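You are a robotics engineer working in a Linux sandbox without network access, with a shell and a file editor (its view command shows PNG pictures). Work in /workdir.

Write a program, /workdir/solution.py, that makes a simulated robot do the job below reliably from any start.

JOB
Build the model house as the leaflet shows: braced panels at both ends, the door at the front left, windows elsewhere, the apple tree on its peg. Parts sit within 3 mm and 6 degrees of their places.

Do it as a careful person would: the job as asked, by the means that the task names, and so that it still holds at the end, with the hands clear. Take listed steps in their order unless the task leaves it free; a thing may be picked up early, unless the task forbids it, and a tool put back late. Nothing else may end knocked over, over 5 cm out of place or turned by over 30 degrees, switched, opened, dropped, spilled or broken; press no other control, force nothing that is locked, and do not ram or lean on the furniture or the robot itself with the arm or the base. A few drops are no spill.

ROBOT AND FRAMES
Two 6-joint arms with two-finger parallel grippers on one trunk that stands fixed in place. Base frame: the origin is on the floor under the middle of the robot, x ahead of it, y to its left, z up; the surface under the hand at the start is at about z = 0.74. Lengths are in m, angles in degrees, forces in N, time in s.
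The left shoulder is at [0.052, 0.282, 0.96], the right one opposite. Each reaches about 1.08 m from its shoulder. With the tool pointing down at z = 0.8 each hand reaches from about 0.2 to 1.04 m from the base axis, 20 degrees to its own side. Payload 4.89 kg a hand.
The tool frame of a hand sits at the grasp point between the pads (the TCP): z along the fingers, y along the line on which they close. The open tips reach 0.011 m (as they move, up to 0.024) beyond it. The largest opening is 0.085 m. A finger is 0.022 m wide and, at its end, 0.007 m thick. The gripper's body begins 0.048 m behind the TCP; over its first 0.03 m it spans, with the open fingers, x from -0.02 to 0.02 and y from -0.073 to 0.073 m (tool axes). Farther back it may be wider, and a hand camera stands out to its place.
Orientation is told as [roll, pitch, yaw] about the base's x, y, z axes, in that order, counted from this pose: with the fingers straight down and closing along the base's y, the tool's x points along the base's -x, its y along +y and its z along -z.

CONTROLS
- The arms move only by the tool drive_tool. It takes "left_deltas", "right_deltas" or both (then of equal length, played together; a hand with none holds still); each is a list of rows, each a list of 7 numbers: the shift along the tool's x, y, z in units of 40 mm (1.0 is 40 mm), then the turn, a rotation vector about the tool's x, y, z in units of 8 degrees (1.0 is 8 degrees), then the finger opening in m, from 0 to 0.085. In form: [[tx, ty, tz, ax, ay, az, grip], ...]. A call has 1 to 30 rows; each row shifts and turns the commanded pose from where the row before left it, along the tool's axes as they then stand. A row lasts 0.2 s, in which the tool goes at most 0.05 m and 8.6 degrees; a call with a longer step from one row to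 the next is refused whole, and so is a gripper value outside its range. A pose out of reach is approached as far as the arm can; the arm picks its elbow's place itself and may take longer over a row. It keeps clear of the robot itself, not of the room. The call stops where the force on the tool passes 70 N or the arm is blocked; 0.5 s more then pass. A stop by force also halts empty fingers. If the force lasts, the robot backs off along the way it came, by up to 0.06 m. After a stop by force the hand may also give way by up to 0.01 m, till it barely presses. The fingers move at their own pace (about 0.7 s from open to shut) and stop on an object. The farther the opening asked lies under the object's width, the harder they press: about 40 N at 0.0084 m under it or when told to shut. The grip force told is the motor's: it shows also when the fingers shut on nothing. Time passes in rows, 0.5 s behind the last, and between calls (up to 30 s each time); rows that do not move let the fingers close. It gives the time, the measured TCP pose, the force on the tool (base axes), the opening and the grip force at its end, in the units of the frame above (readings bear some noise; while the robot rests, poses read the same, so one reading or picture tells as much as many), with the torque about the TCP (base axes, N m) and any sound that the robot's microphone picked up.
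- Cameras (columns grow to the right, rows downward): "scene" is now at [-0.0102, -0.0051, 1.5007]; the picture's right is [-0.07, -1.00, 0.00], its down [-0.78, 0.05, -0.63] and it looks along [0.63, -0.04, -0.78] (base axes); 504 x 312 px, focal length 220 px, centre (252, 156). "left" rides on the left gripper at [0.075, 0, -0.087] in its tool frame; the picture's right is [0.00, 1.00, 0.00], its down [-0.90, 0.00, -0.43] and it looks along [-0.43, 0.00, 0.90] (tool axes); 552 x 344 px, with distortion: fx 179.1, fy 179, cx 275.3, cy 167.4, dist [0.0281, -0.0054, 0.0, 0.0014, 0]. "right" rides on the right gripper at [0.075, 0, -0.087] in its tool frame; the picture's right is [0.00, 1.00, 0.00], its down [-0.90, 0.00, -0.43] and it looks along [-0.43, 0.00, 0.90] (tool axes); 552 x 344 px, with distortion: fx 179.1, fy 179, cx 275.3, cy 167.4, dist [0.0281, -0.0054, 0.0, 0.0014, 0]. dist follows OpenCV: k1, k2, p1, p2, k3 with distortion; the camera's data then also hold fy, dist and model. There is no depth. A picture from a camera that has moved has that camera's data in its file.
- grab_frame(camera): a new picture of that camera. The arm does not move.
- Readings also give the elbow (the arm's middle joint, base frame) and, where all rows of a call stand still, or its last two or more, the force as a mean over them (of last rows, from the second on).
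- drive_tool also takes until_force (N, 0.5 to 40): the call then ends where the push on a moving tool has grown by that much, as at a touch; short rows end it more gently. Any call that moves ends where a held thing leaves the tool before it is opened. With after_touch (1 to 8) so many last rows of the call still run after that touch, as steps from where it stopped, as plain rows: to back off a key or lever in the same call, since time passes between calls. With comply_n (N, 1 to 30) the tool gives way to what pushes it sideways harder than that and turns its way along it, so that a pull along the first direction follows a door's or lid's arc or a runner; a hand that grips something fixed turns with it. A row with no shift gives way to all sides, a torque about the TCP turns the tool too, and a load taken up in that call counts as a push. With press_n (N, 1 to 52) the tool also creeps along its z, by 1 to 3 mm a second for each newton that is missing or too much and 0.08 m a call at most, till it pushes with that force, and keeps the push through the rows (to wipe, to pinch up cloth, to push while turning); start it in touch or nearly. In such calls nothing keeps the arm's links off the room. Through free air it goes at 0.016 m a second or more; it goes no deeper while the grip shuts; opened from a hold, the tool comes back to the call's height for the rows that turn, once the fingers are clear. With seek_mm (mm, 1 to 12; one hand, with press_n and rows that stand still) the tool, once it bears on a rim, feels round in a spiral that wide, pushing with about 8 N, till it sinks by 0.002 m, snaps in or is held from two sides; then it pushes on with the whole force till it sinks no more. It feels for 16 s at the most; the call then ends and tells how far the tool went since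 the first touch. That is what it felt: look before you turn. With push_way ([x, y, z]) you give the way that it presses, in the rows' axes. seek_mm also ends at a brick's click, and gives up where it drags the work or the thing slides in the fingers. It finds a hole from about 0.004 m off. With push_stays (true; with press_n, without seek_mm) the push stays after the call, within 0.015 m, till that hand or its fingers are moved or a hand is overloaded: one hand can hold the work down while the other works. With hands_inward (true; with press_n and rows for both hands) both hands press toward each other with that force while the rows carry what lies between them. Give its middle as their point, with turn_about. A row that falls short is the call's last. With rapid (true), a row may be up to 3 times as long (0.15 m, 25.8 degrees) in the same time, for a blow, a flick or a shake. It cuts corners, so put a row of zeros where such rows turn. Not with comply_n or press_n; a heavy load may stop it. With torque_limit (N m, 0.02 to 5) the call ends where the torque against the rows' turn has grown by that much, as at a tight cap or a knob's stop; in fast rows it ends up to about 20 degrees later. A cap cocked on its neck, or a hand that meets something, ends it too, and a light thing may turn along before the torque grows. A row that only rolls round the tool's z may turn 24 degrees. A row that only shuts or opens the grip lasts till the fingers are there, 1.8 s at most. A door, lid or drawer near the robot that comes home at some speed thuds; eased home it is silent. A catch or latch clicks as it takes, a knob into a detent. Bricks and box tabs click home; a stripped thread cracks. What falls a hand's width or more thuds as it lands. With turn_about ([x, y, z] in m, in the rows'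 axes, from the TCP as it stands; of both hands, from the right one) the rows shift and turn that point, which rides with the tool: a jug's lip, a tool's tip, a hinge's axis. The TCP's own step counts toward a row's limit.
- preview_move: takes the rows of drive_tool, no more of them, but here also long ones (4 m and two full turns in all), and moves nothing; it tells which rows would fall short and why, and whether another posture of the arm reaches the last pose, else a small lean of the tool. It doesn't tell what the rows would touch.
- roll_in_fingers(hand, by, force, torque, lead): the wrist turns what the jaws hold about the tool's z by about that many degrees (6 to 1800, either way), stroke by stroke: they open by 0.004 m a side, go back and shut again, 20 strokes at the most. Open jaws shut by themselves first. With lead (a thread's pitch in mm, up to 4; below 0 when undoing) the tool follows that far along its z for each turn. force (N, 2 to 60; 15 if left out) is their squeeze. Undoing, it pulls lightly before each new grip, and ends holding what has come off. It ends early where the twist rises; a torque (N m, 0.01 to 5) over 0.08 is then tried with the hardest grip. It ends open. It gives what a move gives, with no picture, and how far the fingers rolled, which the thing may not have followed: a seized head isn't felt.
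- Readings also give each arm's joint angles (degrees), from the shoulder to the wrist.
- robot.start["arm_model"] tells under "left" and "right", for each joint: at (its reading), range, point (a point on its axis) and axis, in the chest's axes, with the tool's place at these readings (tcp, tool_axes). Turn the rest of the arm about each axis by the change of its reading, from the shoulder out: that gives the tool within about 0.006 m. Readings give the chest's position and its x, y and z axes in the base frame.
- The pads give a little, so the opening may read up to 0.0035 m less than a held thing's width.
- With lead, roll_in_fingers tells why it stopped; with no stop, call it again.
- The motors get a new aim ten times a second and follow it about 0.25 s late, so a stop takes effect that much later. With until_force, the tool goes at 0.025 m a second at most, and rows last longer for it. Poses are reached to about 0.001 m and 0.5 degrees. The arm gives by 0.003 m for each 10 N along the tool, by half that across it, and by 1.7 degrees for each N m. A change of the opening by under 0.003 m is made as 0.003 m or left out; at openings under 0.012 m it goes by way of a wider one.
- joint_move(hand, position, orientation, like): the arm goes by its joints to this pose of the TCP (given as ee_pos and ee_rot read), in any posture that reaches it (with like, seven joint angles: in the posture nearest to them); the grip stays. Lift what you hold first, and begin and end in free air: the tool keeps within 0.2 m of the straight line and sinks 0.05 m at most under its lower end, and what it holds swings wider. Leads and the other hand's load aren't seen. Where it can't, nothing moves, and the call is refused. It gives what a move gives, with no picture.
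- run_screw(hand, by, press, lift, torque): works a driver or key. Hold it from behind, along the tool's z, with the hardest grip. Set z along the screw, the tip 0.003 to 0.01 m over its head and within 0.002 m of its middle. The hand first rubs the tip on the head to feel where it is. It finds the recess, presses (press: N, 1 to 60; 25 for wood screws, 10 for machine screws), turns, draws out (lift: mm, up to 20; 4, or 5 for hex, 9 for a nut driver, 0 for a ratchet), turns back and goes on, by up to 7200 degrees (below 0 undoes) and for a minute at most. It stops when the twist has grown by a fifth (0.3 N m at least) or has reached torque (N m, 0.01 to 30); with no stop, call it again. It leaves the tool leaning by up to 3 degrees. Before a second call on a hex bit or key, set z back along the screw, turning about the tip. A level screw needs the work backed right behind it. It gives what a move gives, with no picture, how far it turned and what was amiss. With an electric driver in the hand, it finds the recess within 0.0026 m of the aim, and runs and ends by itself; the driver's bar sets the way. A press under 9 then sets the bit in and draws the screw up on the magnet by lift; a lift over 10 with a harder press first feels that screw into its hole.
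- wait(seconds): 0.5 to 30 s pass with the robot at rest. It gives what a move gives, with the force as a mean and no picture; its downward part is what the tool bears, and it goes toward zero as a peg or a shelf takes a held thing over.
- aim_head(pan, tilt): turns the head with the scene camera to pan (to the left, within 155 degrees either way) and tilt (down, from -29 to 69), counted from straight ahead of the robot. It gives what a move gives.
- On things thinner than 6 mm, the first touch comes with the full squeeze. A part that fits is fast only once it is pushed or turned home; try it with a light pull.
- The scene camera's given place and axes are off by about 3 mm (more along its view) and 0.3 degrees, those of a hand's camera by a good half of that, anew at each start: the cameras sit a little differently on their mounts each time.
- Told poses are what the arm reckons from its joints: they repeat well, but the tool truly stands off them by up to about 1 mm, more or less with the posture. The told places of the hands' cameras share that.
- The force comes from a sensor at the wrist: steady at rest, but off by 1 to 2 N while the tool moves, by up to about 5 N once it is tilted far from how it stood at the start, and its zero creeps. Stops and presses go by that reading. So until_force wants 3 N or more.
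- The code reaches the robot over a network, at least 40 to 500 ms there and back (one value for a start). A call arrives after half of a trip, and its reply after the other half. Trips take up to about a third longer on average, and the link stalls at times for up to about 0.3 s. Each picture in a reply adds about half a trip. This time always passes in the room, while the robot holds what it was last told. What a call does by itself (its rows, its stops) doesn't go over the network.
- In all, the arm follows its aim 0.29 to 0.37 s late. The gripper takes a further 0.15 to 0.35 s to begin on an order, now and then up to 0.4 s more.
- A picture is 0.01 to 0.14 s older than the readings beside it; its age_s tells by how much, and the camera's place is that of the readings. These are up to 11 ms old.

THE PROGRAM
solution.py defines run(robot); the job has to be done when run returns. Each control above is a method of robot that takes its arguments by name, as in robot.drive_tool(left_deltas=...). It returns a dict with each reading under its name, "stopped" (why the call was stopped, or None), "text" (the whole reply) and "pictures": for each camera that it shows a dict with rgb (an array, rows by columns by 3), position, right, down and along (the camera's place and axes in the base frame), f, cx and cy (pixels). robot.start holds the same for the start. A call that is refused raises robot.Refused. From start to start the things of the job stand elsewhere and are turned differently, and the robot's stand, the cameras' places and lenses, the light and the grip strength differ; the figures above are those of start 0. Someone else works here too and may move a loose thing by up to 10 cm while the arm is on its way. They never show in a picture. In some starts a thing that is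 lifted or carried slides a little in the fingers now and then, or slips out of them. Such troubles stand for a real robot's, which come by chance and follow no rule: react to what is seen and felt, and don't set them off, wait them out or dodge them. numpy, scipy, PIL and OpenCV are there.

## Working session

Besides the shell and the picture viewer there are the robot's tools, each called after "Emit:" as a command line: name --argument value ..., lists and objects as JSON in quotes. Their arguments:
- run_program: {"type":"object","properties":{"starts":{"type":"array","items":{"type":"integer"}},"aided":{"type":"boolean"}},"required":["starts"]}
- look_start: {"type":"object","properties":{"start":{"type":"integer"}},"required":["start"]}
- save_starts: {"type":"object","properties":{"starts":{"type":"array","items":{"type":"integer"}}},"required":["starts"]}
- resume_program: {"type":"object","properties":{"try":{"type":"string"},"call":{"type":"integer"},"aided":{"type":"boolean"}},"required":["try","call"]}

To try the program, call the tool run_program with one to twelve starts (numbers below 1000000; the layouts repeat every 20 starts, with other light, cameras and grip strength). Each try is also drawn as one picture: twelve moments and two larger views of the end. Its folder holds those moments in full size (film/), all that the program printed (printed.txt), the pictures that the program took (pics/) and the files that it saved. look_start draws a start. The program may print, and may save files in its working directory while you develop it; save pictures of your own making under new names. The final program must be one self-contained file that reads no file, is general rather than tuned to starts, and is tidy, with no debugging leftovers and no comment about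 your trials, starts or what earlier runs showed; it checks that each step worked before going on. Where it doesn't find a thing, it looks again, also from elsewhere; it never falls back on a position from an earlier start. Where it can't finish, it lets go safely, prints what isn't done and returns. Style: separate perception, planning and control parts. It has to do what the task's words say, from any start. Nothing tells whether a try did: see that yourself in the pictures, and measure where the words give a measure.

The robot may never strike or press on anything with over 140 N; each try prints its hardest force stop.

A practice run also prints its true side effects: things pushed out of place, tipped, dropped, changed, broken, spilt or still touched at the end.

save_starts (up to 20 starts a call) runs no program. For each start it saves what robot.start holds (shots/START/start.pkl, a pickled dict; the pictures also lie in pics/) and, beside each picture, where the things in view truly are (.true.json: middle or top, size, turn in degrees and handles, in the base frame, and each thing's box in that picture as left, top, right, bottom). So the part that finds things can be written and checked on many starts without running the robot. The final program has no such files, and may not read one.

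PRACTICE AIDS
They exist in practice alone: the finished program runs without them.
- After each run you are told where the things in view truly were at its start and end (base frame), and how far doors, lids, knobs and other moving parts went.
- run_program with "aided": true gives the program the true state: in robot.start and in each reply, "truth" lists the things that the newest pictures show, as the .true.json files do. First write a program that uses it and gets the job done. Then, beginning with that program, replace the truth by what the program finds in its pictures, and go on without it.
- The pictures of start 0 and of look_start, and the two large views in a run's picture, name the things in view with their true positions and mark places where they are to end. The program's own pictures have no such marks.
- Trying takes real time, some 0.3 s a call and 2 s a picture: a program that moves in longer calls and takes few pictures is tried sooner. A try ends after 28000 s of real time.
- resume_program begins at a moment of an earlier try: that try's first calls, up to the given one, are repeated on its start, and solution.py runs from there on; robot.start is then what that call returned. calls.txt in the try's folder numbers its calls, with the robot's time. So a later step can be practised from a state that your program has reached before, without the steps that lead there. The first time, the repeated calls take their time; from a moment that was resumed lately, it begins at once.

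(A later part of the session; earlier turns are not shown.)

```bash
        arm.release()

    def hand_over(self, part, move):
        """Passes the load of the move's first arm to the second one."""
        giver, taker, grip = move.arm, move.then.arm, move.then.grip
        self.travel(giver, move.goal @ inverse(giver.hold))
        self.measure_load(giver)
        self.travel(taker, backed(part.pose @ grip.pose, grip.retreat + 0.08), grip.opening, alone=False)
        taker.go(backed(part.pose @ grip.pose, grip.retreat))
        try:
            giver.set_fingers(0)
            self.measure([self.look(taker)], part)
            self.reach_for(taker, part, grip)
        except Mishap:
            taker.go(backed(taker.pose, 0.08))
            raise
        giver.release(0.08)

    def shift(self, part, move):
        """Carries out a move that ends on the table."""
        if not self.take(part, move):
            return
        if move.then:
            self.hand_over(part, move)
            move = move.then
        self.put_down(move.arm, move.goal)
        self.measure([self.look(move.arm)], part)

    def drag(self, part, move):
        """Draws a part that can't be gripped a little way along, under the shut fingers."""
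        arm = move.arm
        self.travel(arm, raised(move.grip.pose, 0.02), 0)
        if arm.feel(raised(move.grip.pose, -0.006), force=3):
            arm.drive([arm.pose, shifted(arm.pose, move.goal[:3, 3] - part.pose[:3, 3])], 0.005, press_n=4)
        arm.go(raised(arm.pose, 0.04))
        raise Mishap(f"the {part.kind.name} had to be drawn into the open", part)

    def unload(self):
        """Sets down whatever the hands hold; where no free place is in reach, right below them."""
        for arm in self.arms:
            if arm.load and self.other(arm).load:
                arm.release(0.08)
            if arm.load:
                goal = self.planner.resting_place(arm)
                if goal is None:
                    arm.feel(raised(arm.pose, -0.3), stride=0.005)
                    arm.release()
                else:
                    self.put_down(arm, goal)


class Builder:
    """Does the job step by step, and takes stock whenever a step goes wrong."""

    SHIFTS = (0.0, 0.12, -0.04)
    MOST_STEPS = 250

    def __init__(self, robot):
        self.scene = Scene()
        self.hands = Hands(robot, self.scene)
        self.planner = self.hands.planner
        self.chores = [self.first_look, *(functools.partial(self.calibrate, arm) for arm in self.hands.arms[::-1]),
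                       self.read_rack]
        self.mishaps = []

    def first_look(self):
        """Finds the table and what stands on it."""
        scene, views = self.scene, []
        for shift in self.SHIFTS:
            views += self.hands.survey(shift)
            scene.table = find_table(views)
            if scene.table:
                scene.search(views, fallen=False)
            if all(thing.pose is not None for thing in (scene.leaflet, scene.base, scene.rack)):
                return
        raise Stuck("the base, the rack or the leaflet is not to be seen")

    def calibrate(self, arm):
        """Finds how a hand's camera sits on its mount, from pictures of the base."""
        base = self.scene.base
        views = self.hands.look_around(base.middle(), 0.21, arm, lean=0)
        views += self.hands.look_around(base.middle(), 0.3, arm, yaws=(-90, 0, 90), lean=20)
        if len(views) < 3:
            return
        for view in views:
            view.expect(self.scene.backdrop([base]))
        mount, pose = find_mount(base.shape, base.pose, views)
        for view in views:
            view.pose = view.told @ mount
        if min(edge_share(base.shape, pose, [view]) for view in views) < 0.5:
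            raise Mishap("the base is not where it should be", base)
        arm.mount = mount
        self.scene.move(base, pose)

    def read_rack(self):
        """Finds which panel stands where in the rack."""
        scene = self.scene
        views = self.hands.look_around(scene.rack.middle(), 0.28, lean=20)
        self.hands.measure(views, scene.rack)
        scene.sort_panels(views)

    def search(self):
        """Looks all over the table for what is missing."""
        scene = self.scene
        missing, views = scene.missing(), []
        for shift in self.SHIFTS:
            views += self.hands.survey(shift)
            scene.review(views)
            if not scene.missing():
                return self.examine(missing)
        if scene.base.pose is not None:
            scene.review(self.hands.look_around(scene.base.middle(), 0.22, yaws=range(-150, 180, 60), lean=-10))
        if scene.missing():
            raise Stuck(f"the {scene.missing()[0].kind.name} is nowhere to be seen")
        return self.examine(missing)

    def examine(self, things):
        """Has a close look at things that were found somewhere new."""
        for thing in things:
            if thing.pose is not None:
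                self.scene.review(self.hands.look_around(thing.middle(), 0.22), [thing], anew=True)

    def take_stock(self, mishap):
        """Frees the hands and finds out what has changed around the place of a mishap."""
        scene = self.scene
        self.hands.unload()
        place = next((t.middle() for t in mishap.things if t.pose is not None), mishap.place)
        place = np.array([*place[:2], (scene.relief().level(place) + TABLE_Z) / 2])
        found = scene.review(self.hands.look_around(place, 0.27), mishap.things)
        self.examine(found)

    def advance(self):
        """Brings the next part of the leaflet into place, or does what has to come before that."""
        scene, planner = self.scene, self.planner
        seat = next(s for s in SEATS if s not in scene.seated)
        strays = scene.strays()
        parts = strays[:1] or sorted((p for p in scene.loose() if p.kind is seat.kind),
                                     key=lambda p: np.linalg.norm(p.middle() - scene.base.middle()))
        for part in parts:
            if part.kind is seat.kind and len(strays) < 2:
                move = planner.direct(part, twins(seat.kind, scene.target(seat)), seat.entry + HOVER, 31)
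                if move:
                    return self.attempt(self.hands.install, part, move, seat=seat)
        for part in strays or parts:
            move = planner.rearrangement(part)
            if move:
                return self.attempt(self.hands.shift, part, move)
        for part in strays or parts:
            blocker = planner.blocker(part)
            move = blocker and planner.rearrangement(blocker)
            if move:
                return self.attempt(self.hands.shift, blocker, move)
            move = planner.dragging(part)
            if move:
                return self.attempt(self.hands.drag, part, move)
        raise Stuck(f"there is no way to grip the {parts[0].kind.name}")

    def attempt(self, skill, part, move, **details):
        """Carries out a move; the planner will shy from its grips and arms if they keep failing."""
        try:
            skill(part, move=move, **details)
        except Mishap:
            for leg in filter(None, (move, move.then)):
                self.planner.failures.update([(part, leg.grip), (part, leg.arm)])
            raise

    def inspect(self):
        """Looks at the finished house from all sides."""
        scene = self.scene
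        views = self.hands.look_around(scene.base.middle() + 0.07 * UP, 0.3, lean=25)
        self.hands.measure(views, scene.base, *scene.seated.values())

    def build(self):
        scene = self.scene
        for _ in range(self.MOST_STEPS):
            try:
                if self.mishaps:
                    self.take_stock(self.mishaps[-1])
                    self.mishaps.pop()
                elif scene.missing() and self.chores[:1] != [self.first_look] and (
                        not self.chores or scene.base.pose is None or scene.rack.pose is None):
                    self.search()
                elif self.chores:
                    self.chores[0]()
                    self.chores.pop(0)
                elif len(scene.seated) < len(SEATS):
                    self.advance()
                else:
                    return self.inspect()
            except Mishap as mishap:
                print(f"Looking again: {mishap}.")
                self.mishaps = self.mishaps[-2:] + [mishap]
        raise Stuck("too many steps went wrong")

    def withdraw(self):
        """Leaves both hands empty and clear of the table."""
        for _ in range(3):
            with contextlib.suppress(Mishap):
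                self.hands.unload()
                for arm in self.hands.arms:
                    self.hands.park(arm)
                return


def run(robot):
    builder = Builder(robot)
    try:
        builder.build()
        print("The house is built.")
    except (Stuck, robot.Refused) as reason:
        left = collections.Counter(s.kind.name for s in SEATS if s not in builder.scene.seated)
        print(f"Stopped: {reason}. Not in place:", ", ".join(f"{n} x {name}" for name, n in left.items()) or "unknown")
    finally:
        builder.withdraw()
E
python - <<'E'
from ed import *
sub('a_geometry','import collections\n','import collections\nimport contextlib\n',
"count = max(1, int(round(length / (0.5 * self.spacing))))","count = max(1, round(length / (0.5 * self.spacing)), min(4, int(length / MM)))")
sub('b_kit','Seat(ROOF, 0, 0, 97,','Seat(ROOF, 0, 0, 103,','0, 0, 182,','0, 0, 187.5,','x, 0, 182,','x, 0, 187.5,')
sub('c2_search','''    return *both(fit.values), fit''','''    return both(fit.values)''',
 '[0.8 * MM, 0.25 * MM, 0.5 * MM, 0.2, 0.4, 0.2], (3, 2, 1.5)','[0.5 * MM, 0.25 * MM, 0.4 * MM, 0.2, 0.3, 0.2], (3, 2, 1.5)')
between('c3_scene','    def loose(self)','    def target(','''    def carrier(self, part):
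        """The base or the rack, as a list, if it carries the part."""
        return [thing for thing in (self.base, self.rack) if part in self.riders(thing)]

    def missing(self):
        return [thing for thing in [self.base, self.rack] + self.parts if thing.pose is None]

    def loose(self):
        return [p for p in self.parts if p.pose is not None and p not in self.seated.values()]

    def strays(self):
        """The parts that lie on or lean against other things, the highest first."""
        parts = [p for p in self.loose() if not self.carrier(p) and resting(p.shape, p.pose) is None]
        return sorted(parts, key=lambda p: -p.middle()[2])

    def stands(self, part):
        """Whether a part stands upright on the table, in the rack or in its seat."""
        return bool(self.carrier(part)) or (tilt_of(part.pose) < 1 and abs(part.pose[2, 3] - TABLE_Z) < MM)

    def open_seats(self, kind):
        return [s for s in SEATS if s.kind is kind and s not in self.seated and all(h in self.seated for h in s.on)]

''')
between('c3_scene','    def follow(','    def with_riders','''    def follow(self, thing, views):
        """Measures a thing anew near its known pose; false if the pictures don't show it there."""
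        for view in views:
            view.expect(self.backdrop([thing]))
        shape, pose = thing.shape, thing.pose
        yaw = float(thing.kind is not TREE)
        if thing in self.seated.values():
            spread = [0.7 * MM, 0.7 * MM, 0.4 * MM, 0.4, 0.4, 2 * yaw]
        elif thing in self.racked.values():
            spread = [(1.5 if len(views) > 1 else 0.3) * MM, 0.8 * MM, 0, 0, 0, 1]
        elif thing in (self.base, self.rack):
            spread = [2 * MM, 2 * MM, 0, 0, 0, 2]
        elif resting(shape, pose) is not None:
            spread = [3 * MM, 3 * MM, 0, 0, 0, 5 if tilt_of(pose) > 5 else 5 * yaw]
            angles = (0, -30, 30) if thing.kind.folds == 4 and self.stands(thing) else (0,)
            starts = np.array([nudged(pose, np.array([0, 0, 0, 0, 0, a]), thing.middle()) for a in angles])
            poses = climb(shape, starts, lambda p: judge(shape, p, views, patches=300)[0], spread, self.rng)[0]
            poses = [refine(shape, p, views, spread, (3, 2, 1.5))[0] for p in [pose, *poses]]
            pose = max(poses, key=lambda p: quality(shape, p, views))
        else:
            spread = [1.5 * MM] * 3 + [2] * 3
        pose = refine(shape, pose, views, spread, (3, 2, 1.5), pose[:3, :3] if self.carrier(thing) else np.eye(3))[0]
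        if not self.shown(shape, pose, views):
            return False
        self.move(thing, pose)
        return all(self.sits(thing, seat) for seat, part in self.seated.items() if part is thing)

    def sits(self, part, seat):
        distance, angle = mismatch(part.kind, part.pose, self.base.pose @ seat.pose)
        return distance < 2.7 * MM and angle < 5

    @staticmethod
    def shown(shape, pose, views):
        """Whether colours and edges agree with a pose, or too little of it is in sight to tell."""
        evidence, sight = judge(shape, pose, views, new=False, patches=1500)
        return sight < 0.12 or (evidence > 0.1 * sight and edge_share(shape, pose, views) > 0.45)

    @staticmethod
    def lost(part, view):
        """Whether a picture leaves doubt that a part is still in the fingers."""
        evidence, sight = judge(part.shape, part.pose, [view], new=False, patches=600)
        return evidence < 0.5 * sight

    def doubted(self, views):
        """The things whose colours the pictures don't show at their places."""
        for view in views:
            view.expect(self.backdrop())
        verdicts = [(t, *judge(t.shape, t.pose, views, new=False, patches=600))
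                    for t in self.things([self.leaflet])]
        return [thing for thing, evidence, sight in verdicts if sight > 0.3 and evidence < 0.05 * sight]

''')
between('c3_scene','    def locate(','    def sort_panels','''    def locate(self, thing, views, fallen, hints=()):
        """Searches the pictures for a missing thing; hints are poses that are worth a try."""
        for view in views:
            view.expect(self.backdrop([thing]))
        shape = self.with_riders(thing)
        poses = [find_standing(thing.kind, shape, views, self.table, self.rng)]
        if fallen and thing in self.parts:
            if self.base.pose is not None:
                hints = [*hints, *(self.target(seat) for seat in self.open_seats(thing.kind))]
            poses += [refine(shape, hint, views, [0.002] * 3 + [3] * 3, (3, 2, 1.5))[0] for hint in hints]
            poses.append(find_fallen(thing.kind, views, self.table, self.relief([thing]), self.rng))
        poses = [pose for pose in poses if pose is not None]
        if not poses:
            return False
        pose = max(poses, key=lambda p: quality(shape, p, views))
        evidence, sight = judge(shape, pose, views, patches=1500)
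        if evidence < 0.2 + 0.1 * sight:
            return False
        thing.pose = pose
        if thing is self.rack:
            for slot, panel in self.racked.items():
                panel.pose = pose @ SLOTS[slot]
        if thing is self.base:
            for seat, part in self.seated.items():
                part.pose = pose @ seat.pose
        return True

    def search(self, views, fallen, hints=None):
        """Looks for all missing things, the large ones first, and gives those that were found."""
        order = [self.leaflet, self.base, self.rack] + sorted(self.parts, key=lambda p: -p.shape.radius)
        found = [thing for thing in order if thing.pose is None and not self.carrier(thing)
                 and self.locate(thing, views, fallen, (hints or {}).get(thing, ()))]
        for part in self.parts:
            if part in found:
                self.settle(part)
        return found

    def review(self, views, suspects=(), anew=False):
        """Brings the scene up to date with some pictures, and gives the things that were found elsewhere.

        Suspects are measured; anew, they are searched for even if they seem to be at their places.
        """
        if not views:
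            return []
        found, hints = [], {}
        for thing in (self.base, self.rack):
            if thing.pose is not None and not self.follow(thing, views) and (
                    thing in suspects or thing in self.doubted(views)):
                for moved in [thing, *self.riders(thing)]:
                    moved.pose = None
            if thing.pose is None and self.locate(thing, views, False):
                found.append(thing)
        doubted = self.doubted(views)
        for part in self.parts:
            if part.pose is not None and part in [*suspects, *doubted]:
                if (anew and part in suspects) or not self.follow(part, views):
                    hints[part], part.pose = [part.pose], None
                    self.free(part)
        return found + self.search(views, True, hints)

    def settle(self, part):
        """Works out from a part's pose whether it rests on the table or sits in its seat."""
        level = resting(part.shape, part.pose)
        part.pose = part.pose if level is None else level
        for seat in self.open_seats(part.kind) if self.base.pose is not None else ():
            if self.sits(part, seat):
                self.seated[seat] = part

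''')
sub('c3_scene','''            panel.pose = pose
''','''            panel.pose = pose
        for panel in panels:
            self.follow(panel, views)
''')
sub('d2_planning','MOST_LEAN = 58.0','HOVER = 0.018\nSEATED = 0.002\nMOST_LEAN = 61.0',
'''    """A planned move of a part: which arm holds it how, and where it is to go."""

    def __init__(self, arm, grip, goal):
        self.arm, self.grip, self.goal = arm, grip, goal
''','''    """A planned move of a part: which arm holds it how, where it is to go, and the move that takes over there."""

    def __init__(self, arm, grip, goal, then=None):
        self.arm, self.grip, self.goal, self.then = arm, grip, goal, then


def hands_agree(one, two):
    """Whether two hands can have these grips on one part, and each come and go while the other holds."""
    for still, moving in ((one, two), (two, one)):
        body = Shape(hand_at(still.width).solids + CAMERA_HOUSING.solids)
        for way in (0, 0.015, 0.04):
            points = carry(inverse(still.pose) @ backed(moving.pose, way), hand_cloud(moving.opening))
            if body.gap(points).min() < 0.007:
                return False
    return True
''',"g.cost + 0.5 * self.failures[part, g]","g.cost + 0.15 * self.failures[part, g] ** 2","+ 0.3 * self.failures[part, arm]","+ 0.1 * self.failures[part, arm]",
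"lift = max(FLYING_HEIGHT - carry(pose, grip.shape.corners)[:, 2].min(), hover + 0.02)","lift = max(0.06, hover + 0.02)",
'''            clearances = [relief.clearance(points) - 0.018, points[:, 2].min() - FLYING_HEIGHT]''','''            clearances = [relief.clearance(points) - room, points[:, 2].min() - floor]''',
'''        rolls = [(arm.linkage.posture(pose)''','''        room = 0.06 if self.scene.missing() else 0.025 if arm.load else 0.018
        floor = TABLE_Z + 0.035 if arm.load else FLYING_HEIGHT
        rolls = [(arm.linkage.posture(pose)''')
sub('d2_planning','''    def viewpoints(''','''    def meeting(self, part, first, second, spots):
        """A pose in the air at which one move's hand can pass a part to the other's, or None."""
        right, left = (m.grip.pose[:3, 2] for m in sorted((first, second), key=lambda m: m.arm.sign))
        down, side = unit(right + left), unit(right - left)
        level = np.array([np.cross(side, -down), side, -down])
        relief = self.scene.relief([part]).widened(0.015)
        cloud = np.vstack([carry(m.grip.pose, hand_cloud(m.grip.opening)) for m in (first, second)]
                          + [part.shape.cloud])
        for lift, spot, tilt, yaw in itertools.product((0.03, 0.08), spots, (0, -20, -40, 20), (0, 25, -25)):
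            rotation = turn(Z, yaw) @ turn(Y, tilt) @ level
            pose = frame(rotation, spot - rotation @ part.shape.middle)
            pose = raised(pose, lift - relief.clearance(carry(pose, cloud)))
            if all(self.reaches(m.arm, relief, [backed(pose @ m.grip.pose, way) for way in (0, m.grip.retreat + 0.08)])
                   is not None for m in (first, second)):
                return pose
        return None

    def handover(self, part, goals):
        """The best move of a part to one of the goals in which one hand passes it to the other, or None."""
        relief = self.scene.relief([part]).widened(0.002)
        firsts = [(Move(arm, grip, None), cost + 0.1 * self.failures[part, arm])
                  for grip, cost in itertools.islice(self.takes(part, relief), 40)
                  for arm in self.arms if self.works(arm, relief, grip, part.pose) is not None]
        if not firsts:
            return None
        seconds = list(itertools.islice(self.takes(Thing(part.shape, goals[0], part.kind), Relief([], TABLE_Z)), 150))
        pairs = [(one + two + 0.15 * self.failures[part, grip] ** 2, first, grip)
                 for first, one in firsts for grip, two in seconds
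                 if -0.72 < first.grip.pose[:3, 2] @ grip.pose[:3, 2] < 0.1]
        spots = self.spots(part, near=np.array([0.5, 0, TABLE_Z]))
        for _, first, grip in sorted(pairs, key=lambda pair: pair[0])[:1500]:
            if hands_agree(first.grip, grip):
                arm = next(a for a in self.arms if a is not first.arm)
                ends = list(self.leaves(arm, relief, grip, goals, 0.0))
                second = ends and Move(arm, grip, min(ends, key=lambda end: abs(end[2]))[0])
                place = self.meeting(part, first, second, spots) if ends else None
                if place is not None:
                    return Move(first.arm, first.grip, place, second)
        return None

    def rearrangement(self, part):
        """A move that stands a part up in the open or, failing that, lays it there; or None."""
        shape, spots = part.shape, self.spots(part)
        if not spots:
            return None
        standing = self.lying_at(shape, shape.rests[0], spots)
        move = self.direct(part, standing) or self.handover(part, standing)
        if move or self.scene.stands(part) or self.failures[part] > 3:
            return move
        self.failures[part] += 1
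        spots = self.spots(part, near=np.array([0.55, np.clip(part.middle()[1], -0.3, 0.3), TABLE_Z]))
        for rest in sorted(shape.rests[1:], key=lambda r: -r[2, :3] @ part.pose[2, :3]) if spots else ():
            move = move or self.direct(part, self.lying_at(shape, rest, spots))
        return move

    def resting_place(self, arm):
        """Where an arm can set its load down, upright if its grip allows; or None."""
        part = arm.load
        relief, spots = self.scene.relief([part]).widened(0.002), self.spots(part)
        for rest in part.shape.rests if spots else ():
            ends = list(self.leaves(arm, relief, arm.grip, self.lying_at(part.shape, rest, spots), 0.0))
            if ends:
                return min(ends, key=lambda end: np.linalg.norm(end[0] - part.pose))[0]
        return None

    def blocker(self, part):
        """The part to take away first so that there is room to grip another one, or None."""
        scene = self.scene
        near = [p for p in scene.parts if p is not part and p.pose is not None
                and np.linalg.norm(p.middle() - part.middle()) < 0.1 + p.shape.radius]
        grips = [g for g, _ in itertools.islice(self.takes(part, scene.relief([part, *near]).widened(0.002)), 60)]
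        hindered = {grip: [] for grip in grips}
        for other in near:
            relief = Relief([other], TABLE_Z).widened(0.002)
            for grip in grips:
                if not self.hand_fits(relief, grip, part.pose @ grip.pose):
                    hindered[grip] += [p for p in scene.with_load(other) if p not in hindered[grip]]
        fewest = min(filter(None, hindered.values()), key=len, default=[])
        return max((p for p in fewest if len(scene.with_load(p)) == 1), key=lambda p: p.middle()[2], default=None)

    def dragging(self, part):
        """A move in which shut fingers bear on top of a part and draw it toward free room, or None."""
        relief = self.scene.relief([part]).widened(0.002)
        points, normals = carry(part.pose, part.shape.skin[0]), part.shape.skin[1] @ part.pose[:3, :3].T
        tops = points[(normals[:, 2] > 0.5) & (points[:, 2] > Relief([part], TABLE_Z).widened(0.004).level(points) - 0.004)]
        tops = tops[np.argsort(np.linalg.norm(tops - carry(part.pose, part.shape.balance), axis=1))][:200:8]
        crowd = cv2.GaussianBlur(np.float32(relief.heights[::5, ::5] - TABLE_Z), (0, 0), 6)
        ways = [0.04 * turn(UP, angle) @ X for angle in range(0, 360, 30)]
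        ways = [w for w in ways if within(self.scene.table, part.middle() + w) > 0.05]
        ways.sort(key=lambda w: crowd[tuple(np.int32((part.middle() + w)[:2] / MM - Relief.ORIGIN / MM) // 5)]
                  + 0.05 * np.linalg.norm(part.middle() + w - (0.5, 0, TABLE_Z)))
        for way, top, yaw, arm in itertools.product(ways[self.failures[part, "dragged"] % 4:], tops,
                                                    range(0, 360, 45), self.arms):
            tool = tool_pose(top + finger_tip(0) * MM * UP, (0, 0, yaw))
            path = [shifted(tool, share * way) for share in (0, 0.5, 1)]
            if (all(relief.clearance(carry(pose, hand_cloud(0))) > 0.002 for pose in path)
                    and self.reaches(arm, relief, path) is not None and self.failures[part, "dragged"] < 8):
                self.failures[part, "dragged"] += 1
                return Move(arm, Grip(part.shape, tool, 0, 0), shifted(part.pose, way))
        return None

    def viewpoints(''','''    def spots(self, part, count=3):
        """Free places on the table for a part, near it and toward the base."""''','''    def spots(self, part, count=3, near=None):
        """Free places on the table for a part: near a point, or else near the part and toward the base."""''',
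'''        costs = (away + 0.8 * np.linalg.norm(grid - scene.base.middle(), axis=2)
                 + 5 * np.maximum(0.075 - room, 0) + 5 * np.maximum(0.09 - edge, 0))''','''        costs = (0.7 * away + np.linalg.norm(grid - scene.base.middle(), axis=2) if near is None
                 else np.linalg.norm(grid - near, axis=2))
        costs += 8 * np.maximum(0.075 - room, 0) + 8 * np.maximum(0.09 - edge, 0)''')
sub('c3_scene','''    def missing(self):''','''    def with_load(self, part):
        """A part and all seated parts that it holds up."""
        seats = [seat for seat, p in self.seated.items() if p is part]
        for seat in SEATS:
            if seat in self.seated and any(holder in seats for holder in seat.on):
                seats.append(seat)
        return [part] + [self.seated[seat] for seat in seats[1:]]

    def missing(self):''')
E
cat > src/z_debug.py <<'E'


# ---- development hooks (never part of the final program) ----
import json, time, traceback, pickle, os
np.set_printoptions(precision=2, suppress=True, linewidth=200)
_log = open('log.txt', 'w'); _st = dict(n=0, clock=0, truth=None, force={}, b=None, t0=time.time(), calls=0, mis=[])
def log(*a):
    _log.write('%6.1f ' % _st['clock'] + ' '.join(map(str, a)) + '\n'); _log.flush()
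def print(*a): log('PRINT', *a); _st['mis'].append(' '.join(a))
def pp(p): return 'None' if p is None else '(%.1f %.1f %.1f y%.1f t%.1f)' % (*(p[:3, 3] * 1000), yaw_of(p), tilt_of(p))
def dd(a, b):
    d = inverse(a) @ b; return 'd[%.1f %.1f %.1f|%.1f %.1f %.1f]' % (*(d[:3, 3] * 1000), *turn_vector(d[:3, :3]))
def true_near(th):
    if not _st['truth'] or th.pose is None: return ''
    c = th.middle(); T = [t for t in _st['truth'] if {'ridge': 'iris'}.get(th.kind.name.split()[0], th.kind.name.split()[0]) in t['name']]
    if not T: return ''
    t = min(T, key=lambda t: np.linalg.norm(c - t['centre']))
    return 'TRUE %s y%.0f t%s' % (np.round((np.array(t['centre']) - c) * 1000, 1), wrap(t.get('yaw', 0) - yaw_of(th.pose), 360 / th.kind.folds), t.get('tilt'))
def hook(cls, name):
    def deco(f):
        orig = getattr(cls, name) if not isinstance(cls, dict) else cls[name]
        def w(*a, **k): return f(orig, *a, **k)
        if isinstance(cls, dict): cls[name] = w
        else: setattr(cls, name, staticmethod(w) if isinstance(cls.__dict__[name], staticmethod) else w)
    return deco
def snap():
    B = _st['b']; s = B.scene
    every = [s.leaflet, s.base, s.rack] + s.parts
    return dict(poses=[t.pose for t in every], table=None if s.table is None else (s.table.pose, s.table.shape.high),
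                seated={SEATS.index(k): s.parts.index(v) for k, v in s.seated.items()}, racked={k: s.parts.index(v) for k, v in s.racked.items()},
                arms=[(a.pose, a.width, a.mount, a.hold, s.parts.index(a.load) if a.load else None) for a in B.hands.arms], truth=_st['truth'], call=_st.get('calls'),
                mishaps=[(str(m), [every.index(t) for t in m.things], m.place) for m in B.mishaps])
class Spy:
    def __init__(s, r): s._r = r; s.start = r.start; s.Refused = r.Refused; _st['truth'] = r.start.get('truth')
    def __getattr__(s, n):
        f = getattr(s._r, n)
        def w(**k):
            r = f(**k); _st['clock'] = r.get('clock', _st['clock']); _st['truth'] = r.get('truth', _st['truth']); _st['reply'] = r; _st['calls'] += 1
            _st['force'].update({a: (r[a + '_force'], r[a + '_moment']) for a in ('left', 'right') if a + '_force' in r})
            if n == 'grab_frame':
                p = r['pictures'][k['camera']]; _st['n'] += 1
                cv2.imwrite('p%03d.png' % _st['n'], np.asarray(p['rgb'], np.uint8)[:, :, ::-1])
                pickle.dump(dict({a: b for a, b in p.items() if a != 'rgb'}, side=k['camera'], state=snap()), open('p%03d.pkl' % _st['n'], 'wb'))
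            elif r.get('stopped') and 'changed by as much' not in r['stopped'] or 'press_n' in k or r.get('sound') or 'short' in r.get('text', ''):
                log('   CALL', _st['calls'], [a for a in k if 'deltas' not in a], (r.get('stopped') or '')[:110], r.get('sound') or '', [l[:200] for l in r['text'].split('\n') if 'short' in l][:1] or '')
            return r
        return w
@hook(Builder, '__init__')
def _(o, self, robot): _st['b'] = self; o(self, robot if isinstance(robot, Spy) else Spy(robot))
@hook(Scene, 'locate')
def _(o, self, th, views, *a, **k):
    t = time.time(); r = o(self, th, views, *a, **k)
    log('locate', th.kind.name, r, 'p%d' % _st['n'], *((pp(th.pose), np.array(judge(th.shape, th.pose, views, patches=1500)), 'e%.2f' % edge_share(th.shape, th.pose, views), true_near(th)) if r else ()), '%.0fs' % (time.time() - t)); return r
@hook(Scene, 'follow')
def _(o, self, th, views, *a, **k):
    b = th.pose; r = o(self, th, views, *a, **k)
    log('  follow', th.kind.name, r, 'p%d' % _st['n'], dd(b, th.pose), np.array(judge(th.shape, th.pose, views, new=False, patches=1500)), 'e%.2f' % edge_share(th.shape, th.pose, views), true_near(th)); return r
@hook(globals(), 'find_mount')
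def _(o, s, p, views):
    r = o(s, p, views); log('mount', len(views), dd(np.eye(4), r[0]), pp(r[1])); return r
@hook(Hands, 'measure_load')
def _(o, self, arm):
    b = arm.load.pose; r = o(self, arm); R = arm.pose[:3, :3].T; p = arm.load.pose; d = R @ (p[:3, 3] - b[:3, 3]) * 1000
    log('  SLID' if np.linalg.norm(d) > 2.5 else '  held', 'p%d' % _st['n'], d, R @ turn_vector(p[:3, :3] @ b[:3, :3].T), 'w%.4f' % arm.width, np.array(judge(arm.load.shape, p, [r], new=False, patches=1500)), 'e%.2f' % edge_share(arm.load.shape, p, [r]), true_near(arm.load)); return r
@hook(Hands, 'lower')
def _(o, arm, goal, *a, **k):
    r = o(arm, goal, *a, **k); log('  lower', dd(goal, arm.load.pose), 'F', *_st['force'].get(arm.side)); return r
@hook(Builder, 'attempt')
def _(o, self, skill, part, move, **k):
    def leg(m, pose): return '%s g%s w%.0f lean %.0f>%.0f' % (m.arm.side, np.round(m.grip.pose[:3, 3] * 1000), m.grip.width * 1000, lean_of(pose @ m.grip.pose), lean_of(m.goal @ m.grip.pose))
    log('DO', skill.__name__, SEATS.index(k['seat']) if k else pp((move.then or move).goal), part.kind.name, leg(move, part.pose), leg(move.then, move.goal) if move.then else '', 'p%d' % _st['n'], 'real %.0f' % (time.time() - _st['t0'])); return o(self, skill, part, move, **k)
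@hook(Builder, 'inspect')
def _(o, self):
    o(self); s = self.scene
    log('FINAL', *('%s:%.1f/%.0f' % (k.kind.name[:2], *np.multiply(mismatch(k.kind, v.pose, s.base.pose @ k.pose), (1000, 1))) for k, v in s.seated.items()))
@hook(globals(), 'run')
def _(o, robot):
    import builtins
    try: o(robot)
    except Exception as e:
        log(''.join('%s:%d ' % (f.name, f.lineno) for f in traceback.extract_tb(e.__traceback__) if f.name not in 'w_'), repr(e)[:300]); builtins.print('EXC', repr(e)[:200])
    builtins.print(len(_st['mis']) - 1, 'mishaps;', _st['mis'][-1:], 'seated', len(_st['b'].scene.seated), 'real %.0f' % (time.time() - _st['t0']))
E
sed -i 's/zip(B.arms,arms)/zip(B.hands.arms,arms)/' dev.py
python - <<'E'
s=open('/workdir/mkres.py').read()
s=s.replace("zip(B.arms,","zip(B.hands.arms,").replace("Builder.first_look=lambda s:None\n","    B.chores=[]; every=[s.leaflet,s.base,s.rack]+s.parts; B.mishaps=[Mishap(t,*[every[i] for i in I],place=p) for t,I,p in _S.get('mishaps',[])]\n")
open('/workdir/mkres.py','w').write(s)
E
cat > t_plan.py <<'E'
from dev import *
B=Builder(FakeRobot(2)); sc=B.scene; restore('010_start2',43,B); P=B.planner
def leg(m,pose): return '%s g%s w%.0f lean %.0f>%.0f'%(m.arm.side,np.round(m.grip.pose[:3,3]*1000),m.grip.width*1000,lean_of(pose@m.grip.pose),lean_of(m.goal@m.grip.pose))
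for kind in (POST,WINDOW,LOFT,GABLE,ROOF,RIDGE,CHIMNEY,TREE):
    part=[p for p in sc.loose() if p.kind is kind][0]; old=part.pose; sc.free(part); seen=set()
    for rest in kind.shape.rests[1:]:
        key=(round(rest[2,2],1),round(rest[2,3],3))
        if key in seen: continue
        seen.add(key); part.pose=upright(.55,.17,.74,20)@rest; t=time.time(); P.failures.clear(); m=P.rearrangement(part)
        print(kind.name,'up',rest[2,:3],(leg(m,part.pose),leg(m.then,m.goal) if m.then else '','tilt%.0f'%tilt_of((m.then or m).goal)) if m else None,'%.1fs'%(time.time()-t))
    part.pose=old
E
python t_plan.py
```

```text
post up [1. 0. 0.] ('left g[18.  0. 48.] w22 lean 30>60', '', 'tilt0') 1.2s
post up [-0.  0. -1.] ('left g[ 0.  0. 31.] w22 lean 0>0', '', 'tilt180') 7.3s
window panel up [1. 0. 0.] ('left g[ 4.  0. 54.] w12 lean 60>30', '', 'tilt0') 4.2s
window panel up [ 0. -1.  0.] ('right g[  0. -16.  32.] w61 lean 0>45', 'left g[ 0.  0. 55.] w12 lean 45>0', 'tilt0') 1.2s
window panel up [-0.  0. -1.] ('right g[5. 0. 1.] w12 lean 15>68', 'left g[ 7.  0. 59.] w12 lean 68>30', 'tilt0') 3.0s
loft floor up [0. 1. 0.] ('left g[ 0.  7. 32.] w60 lean 60>30', '', 'tilt0') 3.6s
loft floor up [-1.  0.  0.] ('left g[-9.  0. 36.] w16 lean 60>30', '', 'tilt0') 2.0s
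loft floor up [-0.  0. -1.] None 0.5s
gable up [1. 0. 0.] ('left g[16. -0. 30.] w61 lean 0>0', '', 'tilt90') 4.3s
gable up [-0.   -0.71 -0.71] ('right g[  0. -15.  -1.] w14 lean 0>68', 'left g[ 0.  0. 57.] w14 lean 68>0', 'tilt0') 2.0s
roof up [-0.   0.8 -0.6] ('right g[ 0. 64.  7.] w5 lean 8>68', 'left g[ 0.  0. 92.] w18 lean 68>0', 'tilt0') 3.6s
roof up [1. 0. 0.] ('left g[24.  0. 94.] w18 lean 60>30', '', 'tilt0') 2.7s
roof up [-0.  0. -1.] ('right g[ -0. -64.   7.] w5 lean 45>68', 'left g[ 0.  0. 92.] w18 lean 68>0', 'tilt0') 1.8s
ridge strip up [1. 0. 0.] ('right g[46.  0.  9.] w16 lean 0>45', 'left g[ 0.  0. 27.] w16 lean 45>0', 'tilt0') 8.3s
ridge strip up [ 0. -1.  0.] ('right g[ -0. -21.  12.] w25 lean 0>45', 'left g[-37.   0.  29.] w16 lean 45>15', 'tilt0') 1.4s
ridge strip up [-0.  0. -1.] ('left g[13.  0. -4.] w16 lean 45>68', 'right g[-32.   0.  27.] w16 lean 68>0', 'tilt0') 2.0s
chimney up [0.   1.   0.04] ('left g[ 0. 15. 42.] w24 lean 43>45', '', 'tilt0') 0.6s
chimney up [-0.  0. -1.] ('left g[0. 0. 9.] w24 lean 0>0', '', 'tilt180') 9.3s
apple tree up [-0.98  0.17  0.13] ('left g[-9.  0. 59.] w41 lean 38>45', '', 'tilt0') 1.5s
apple tree up [-0.33  0.92 -0.2 ] ('left g[-6. 10. 62.] w41 lean 57>45', '', 'tilt0') 0.8s
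apple tree up [ 0.58  0.1  -0.81] ('right g[12. -0. 38.] w41 lean 11>68', 'left g[ 0.  0. 57.] w41 lean 68>0', 'tilt0') 2.3s
apple tree up [ 0.   -0.3  -0.95] ('left g[ 0. -4. 34.] w41 lean 2>2', '', 'tilt163') 11.1s
apple tree up [-0.  0. -1.] ('left g[-0. -0. 33.] w41 lean 0>0', '', 'tilt180') 9.9s
```

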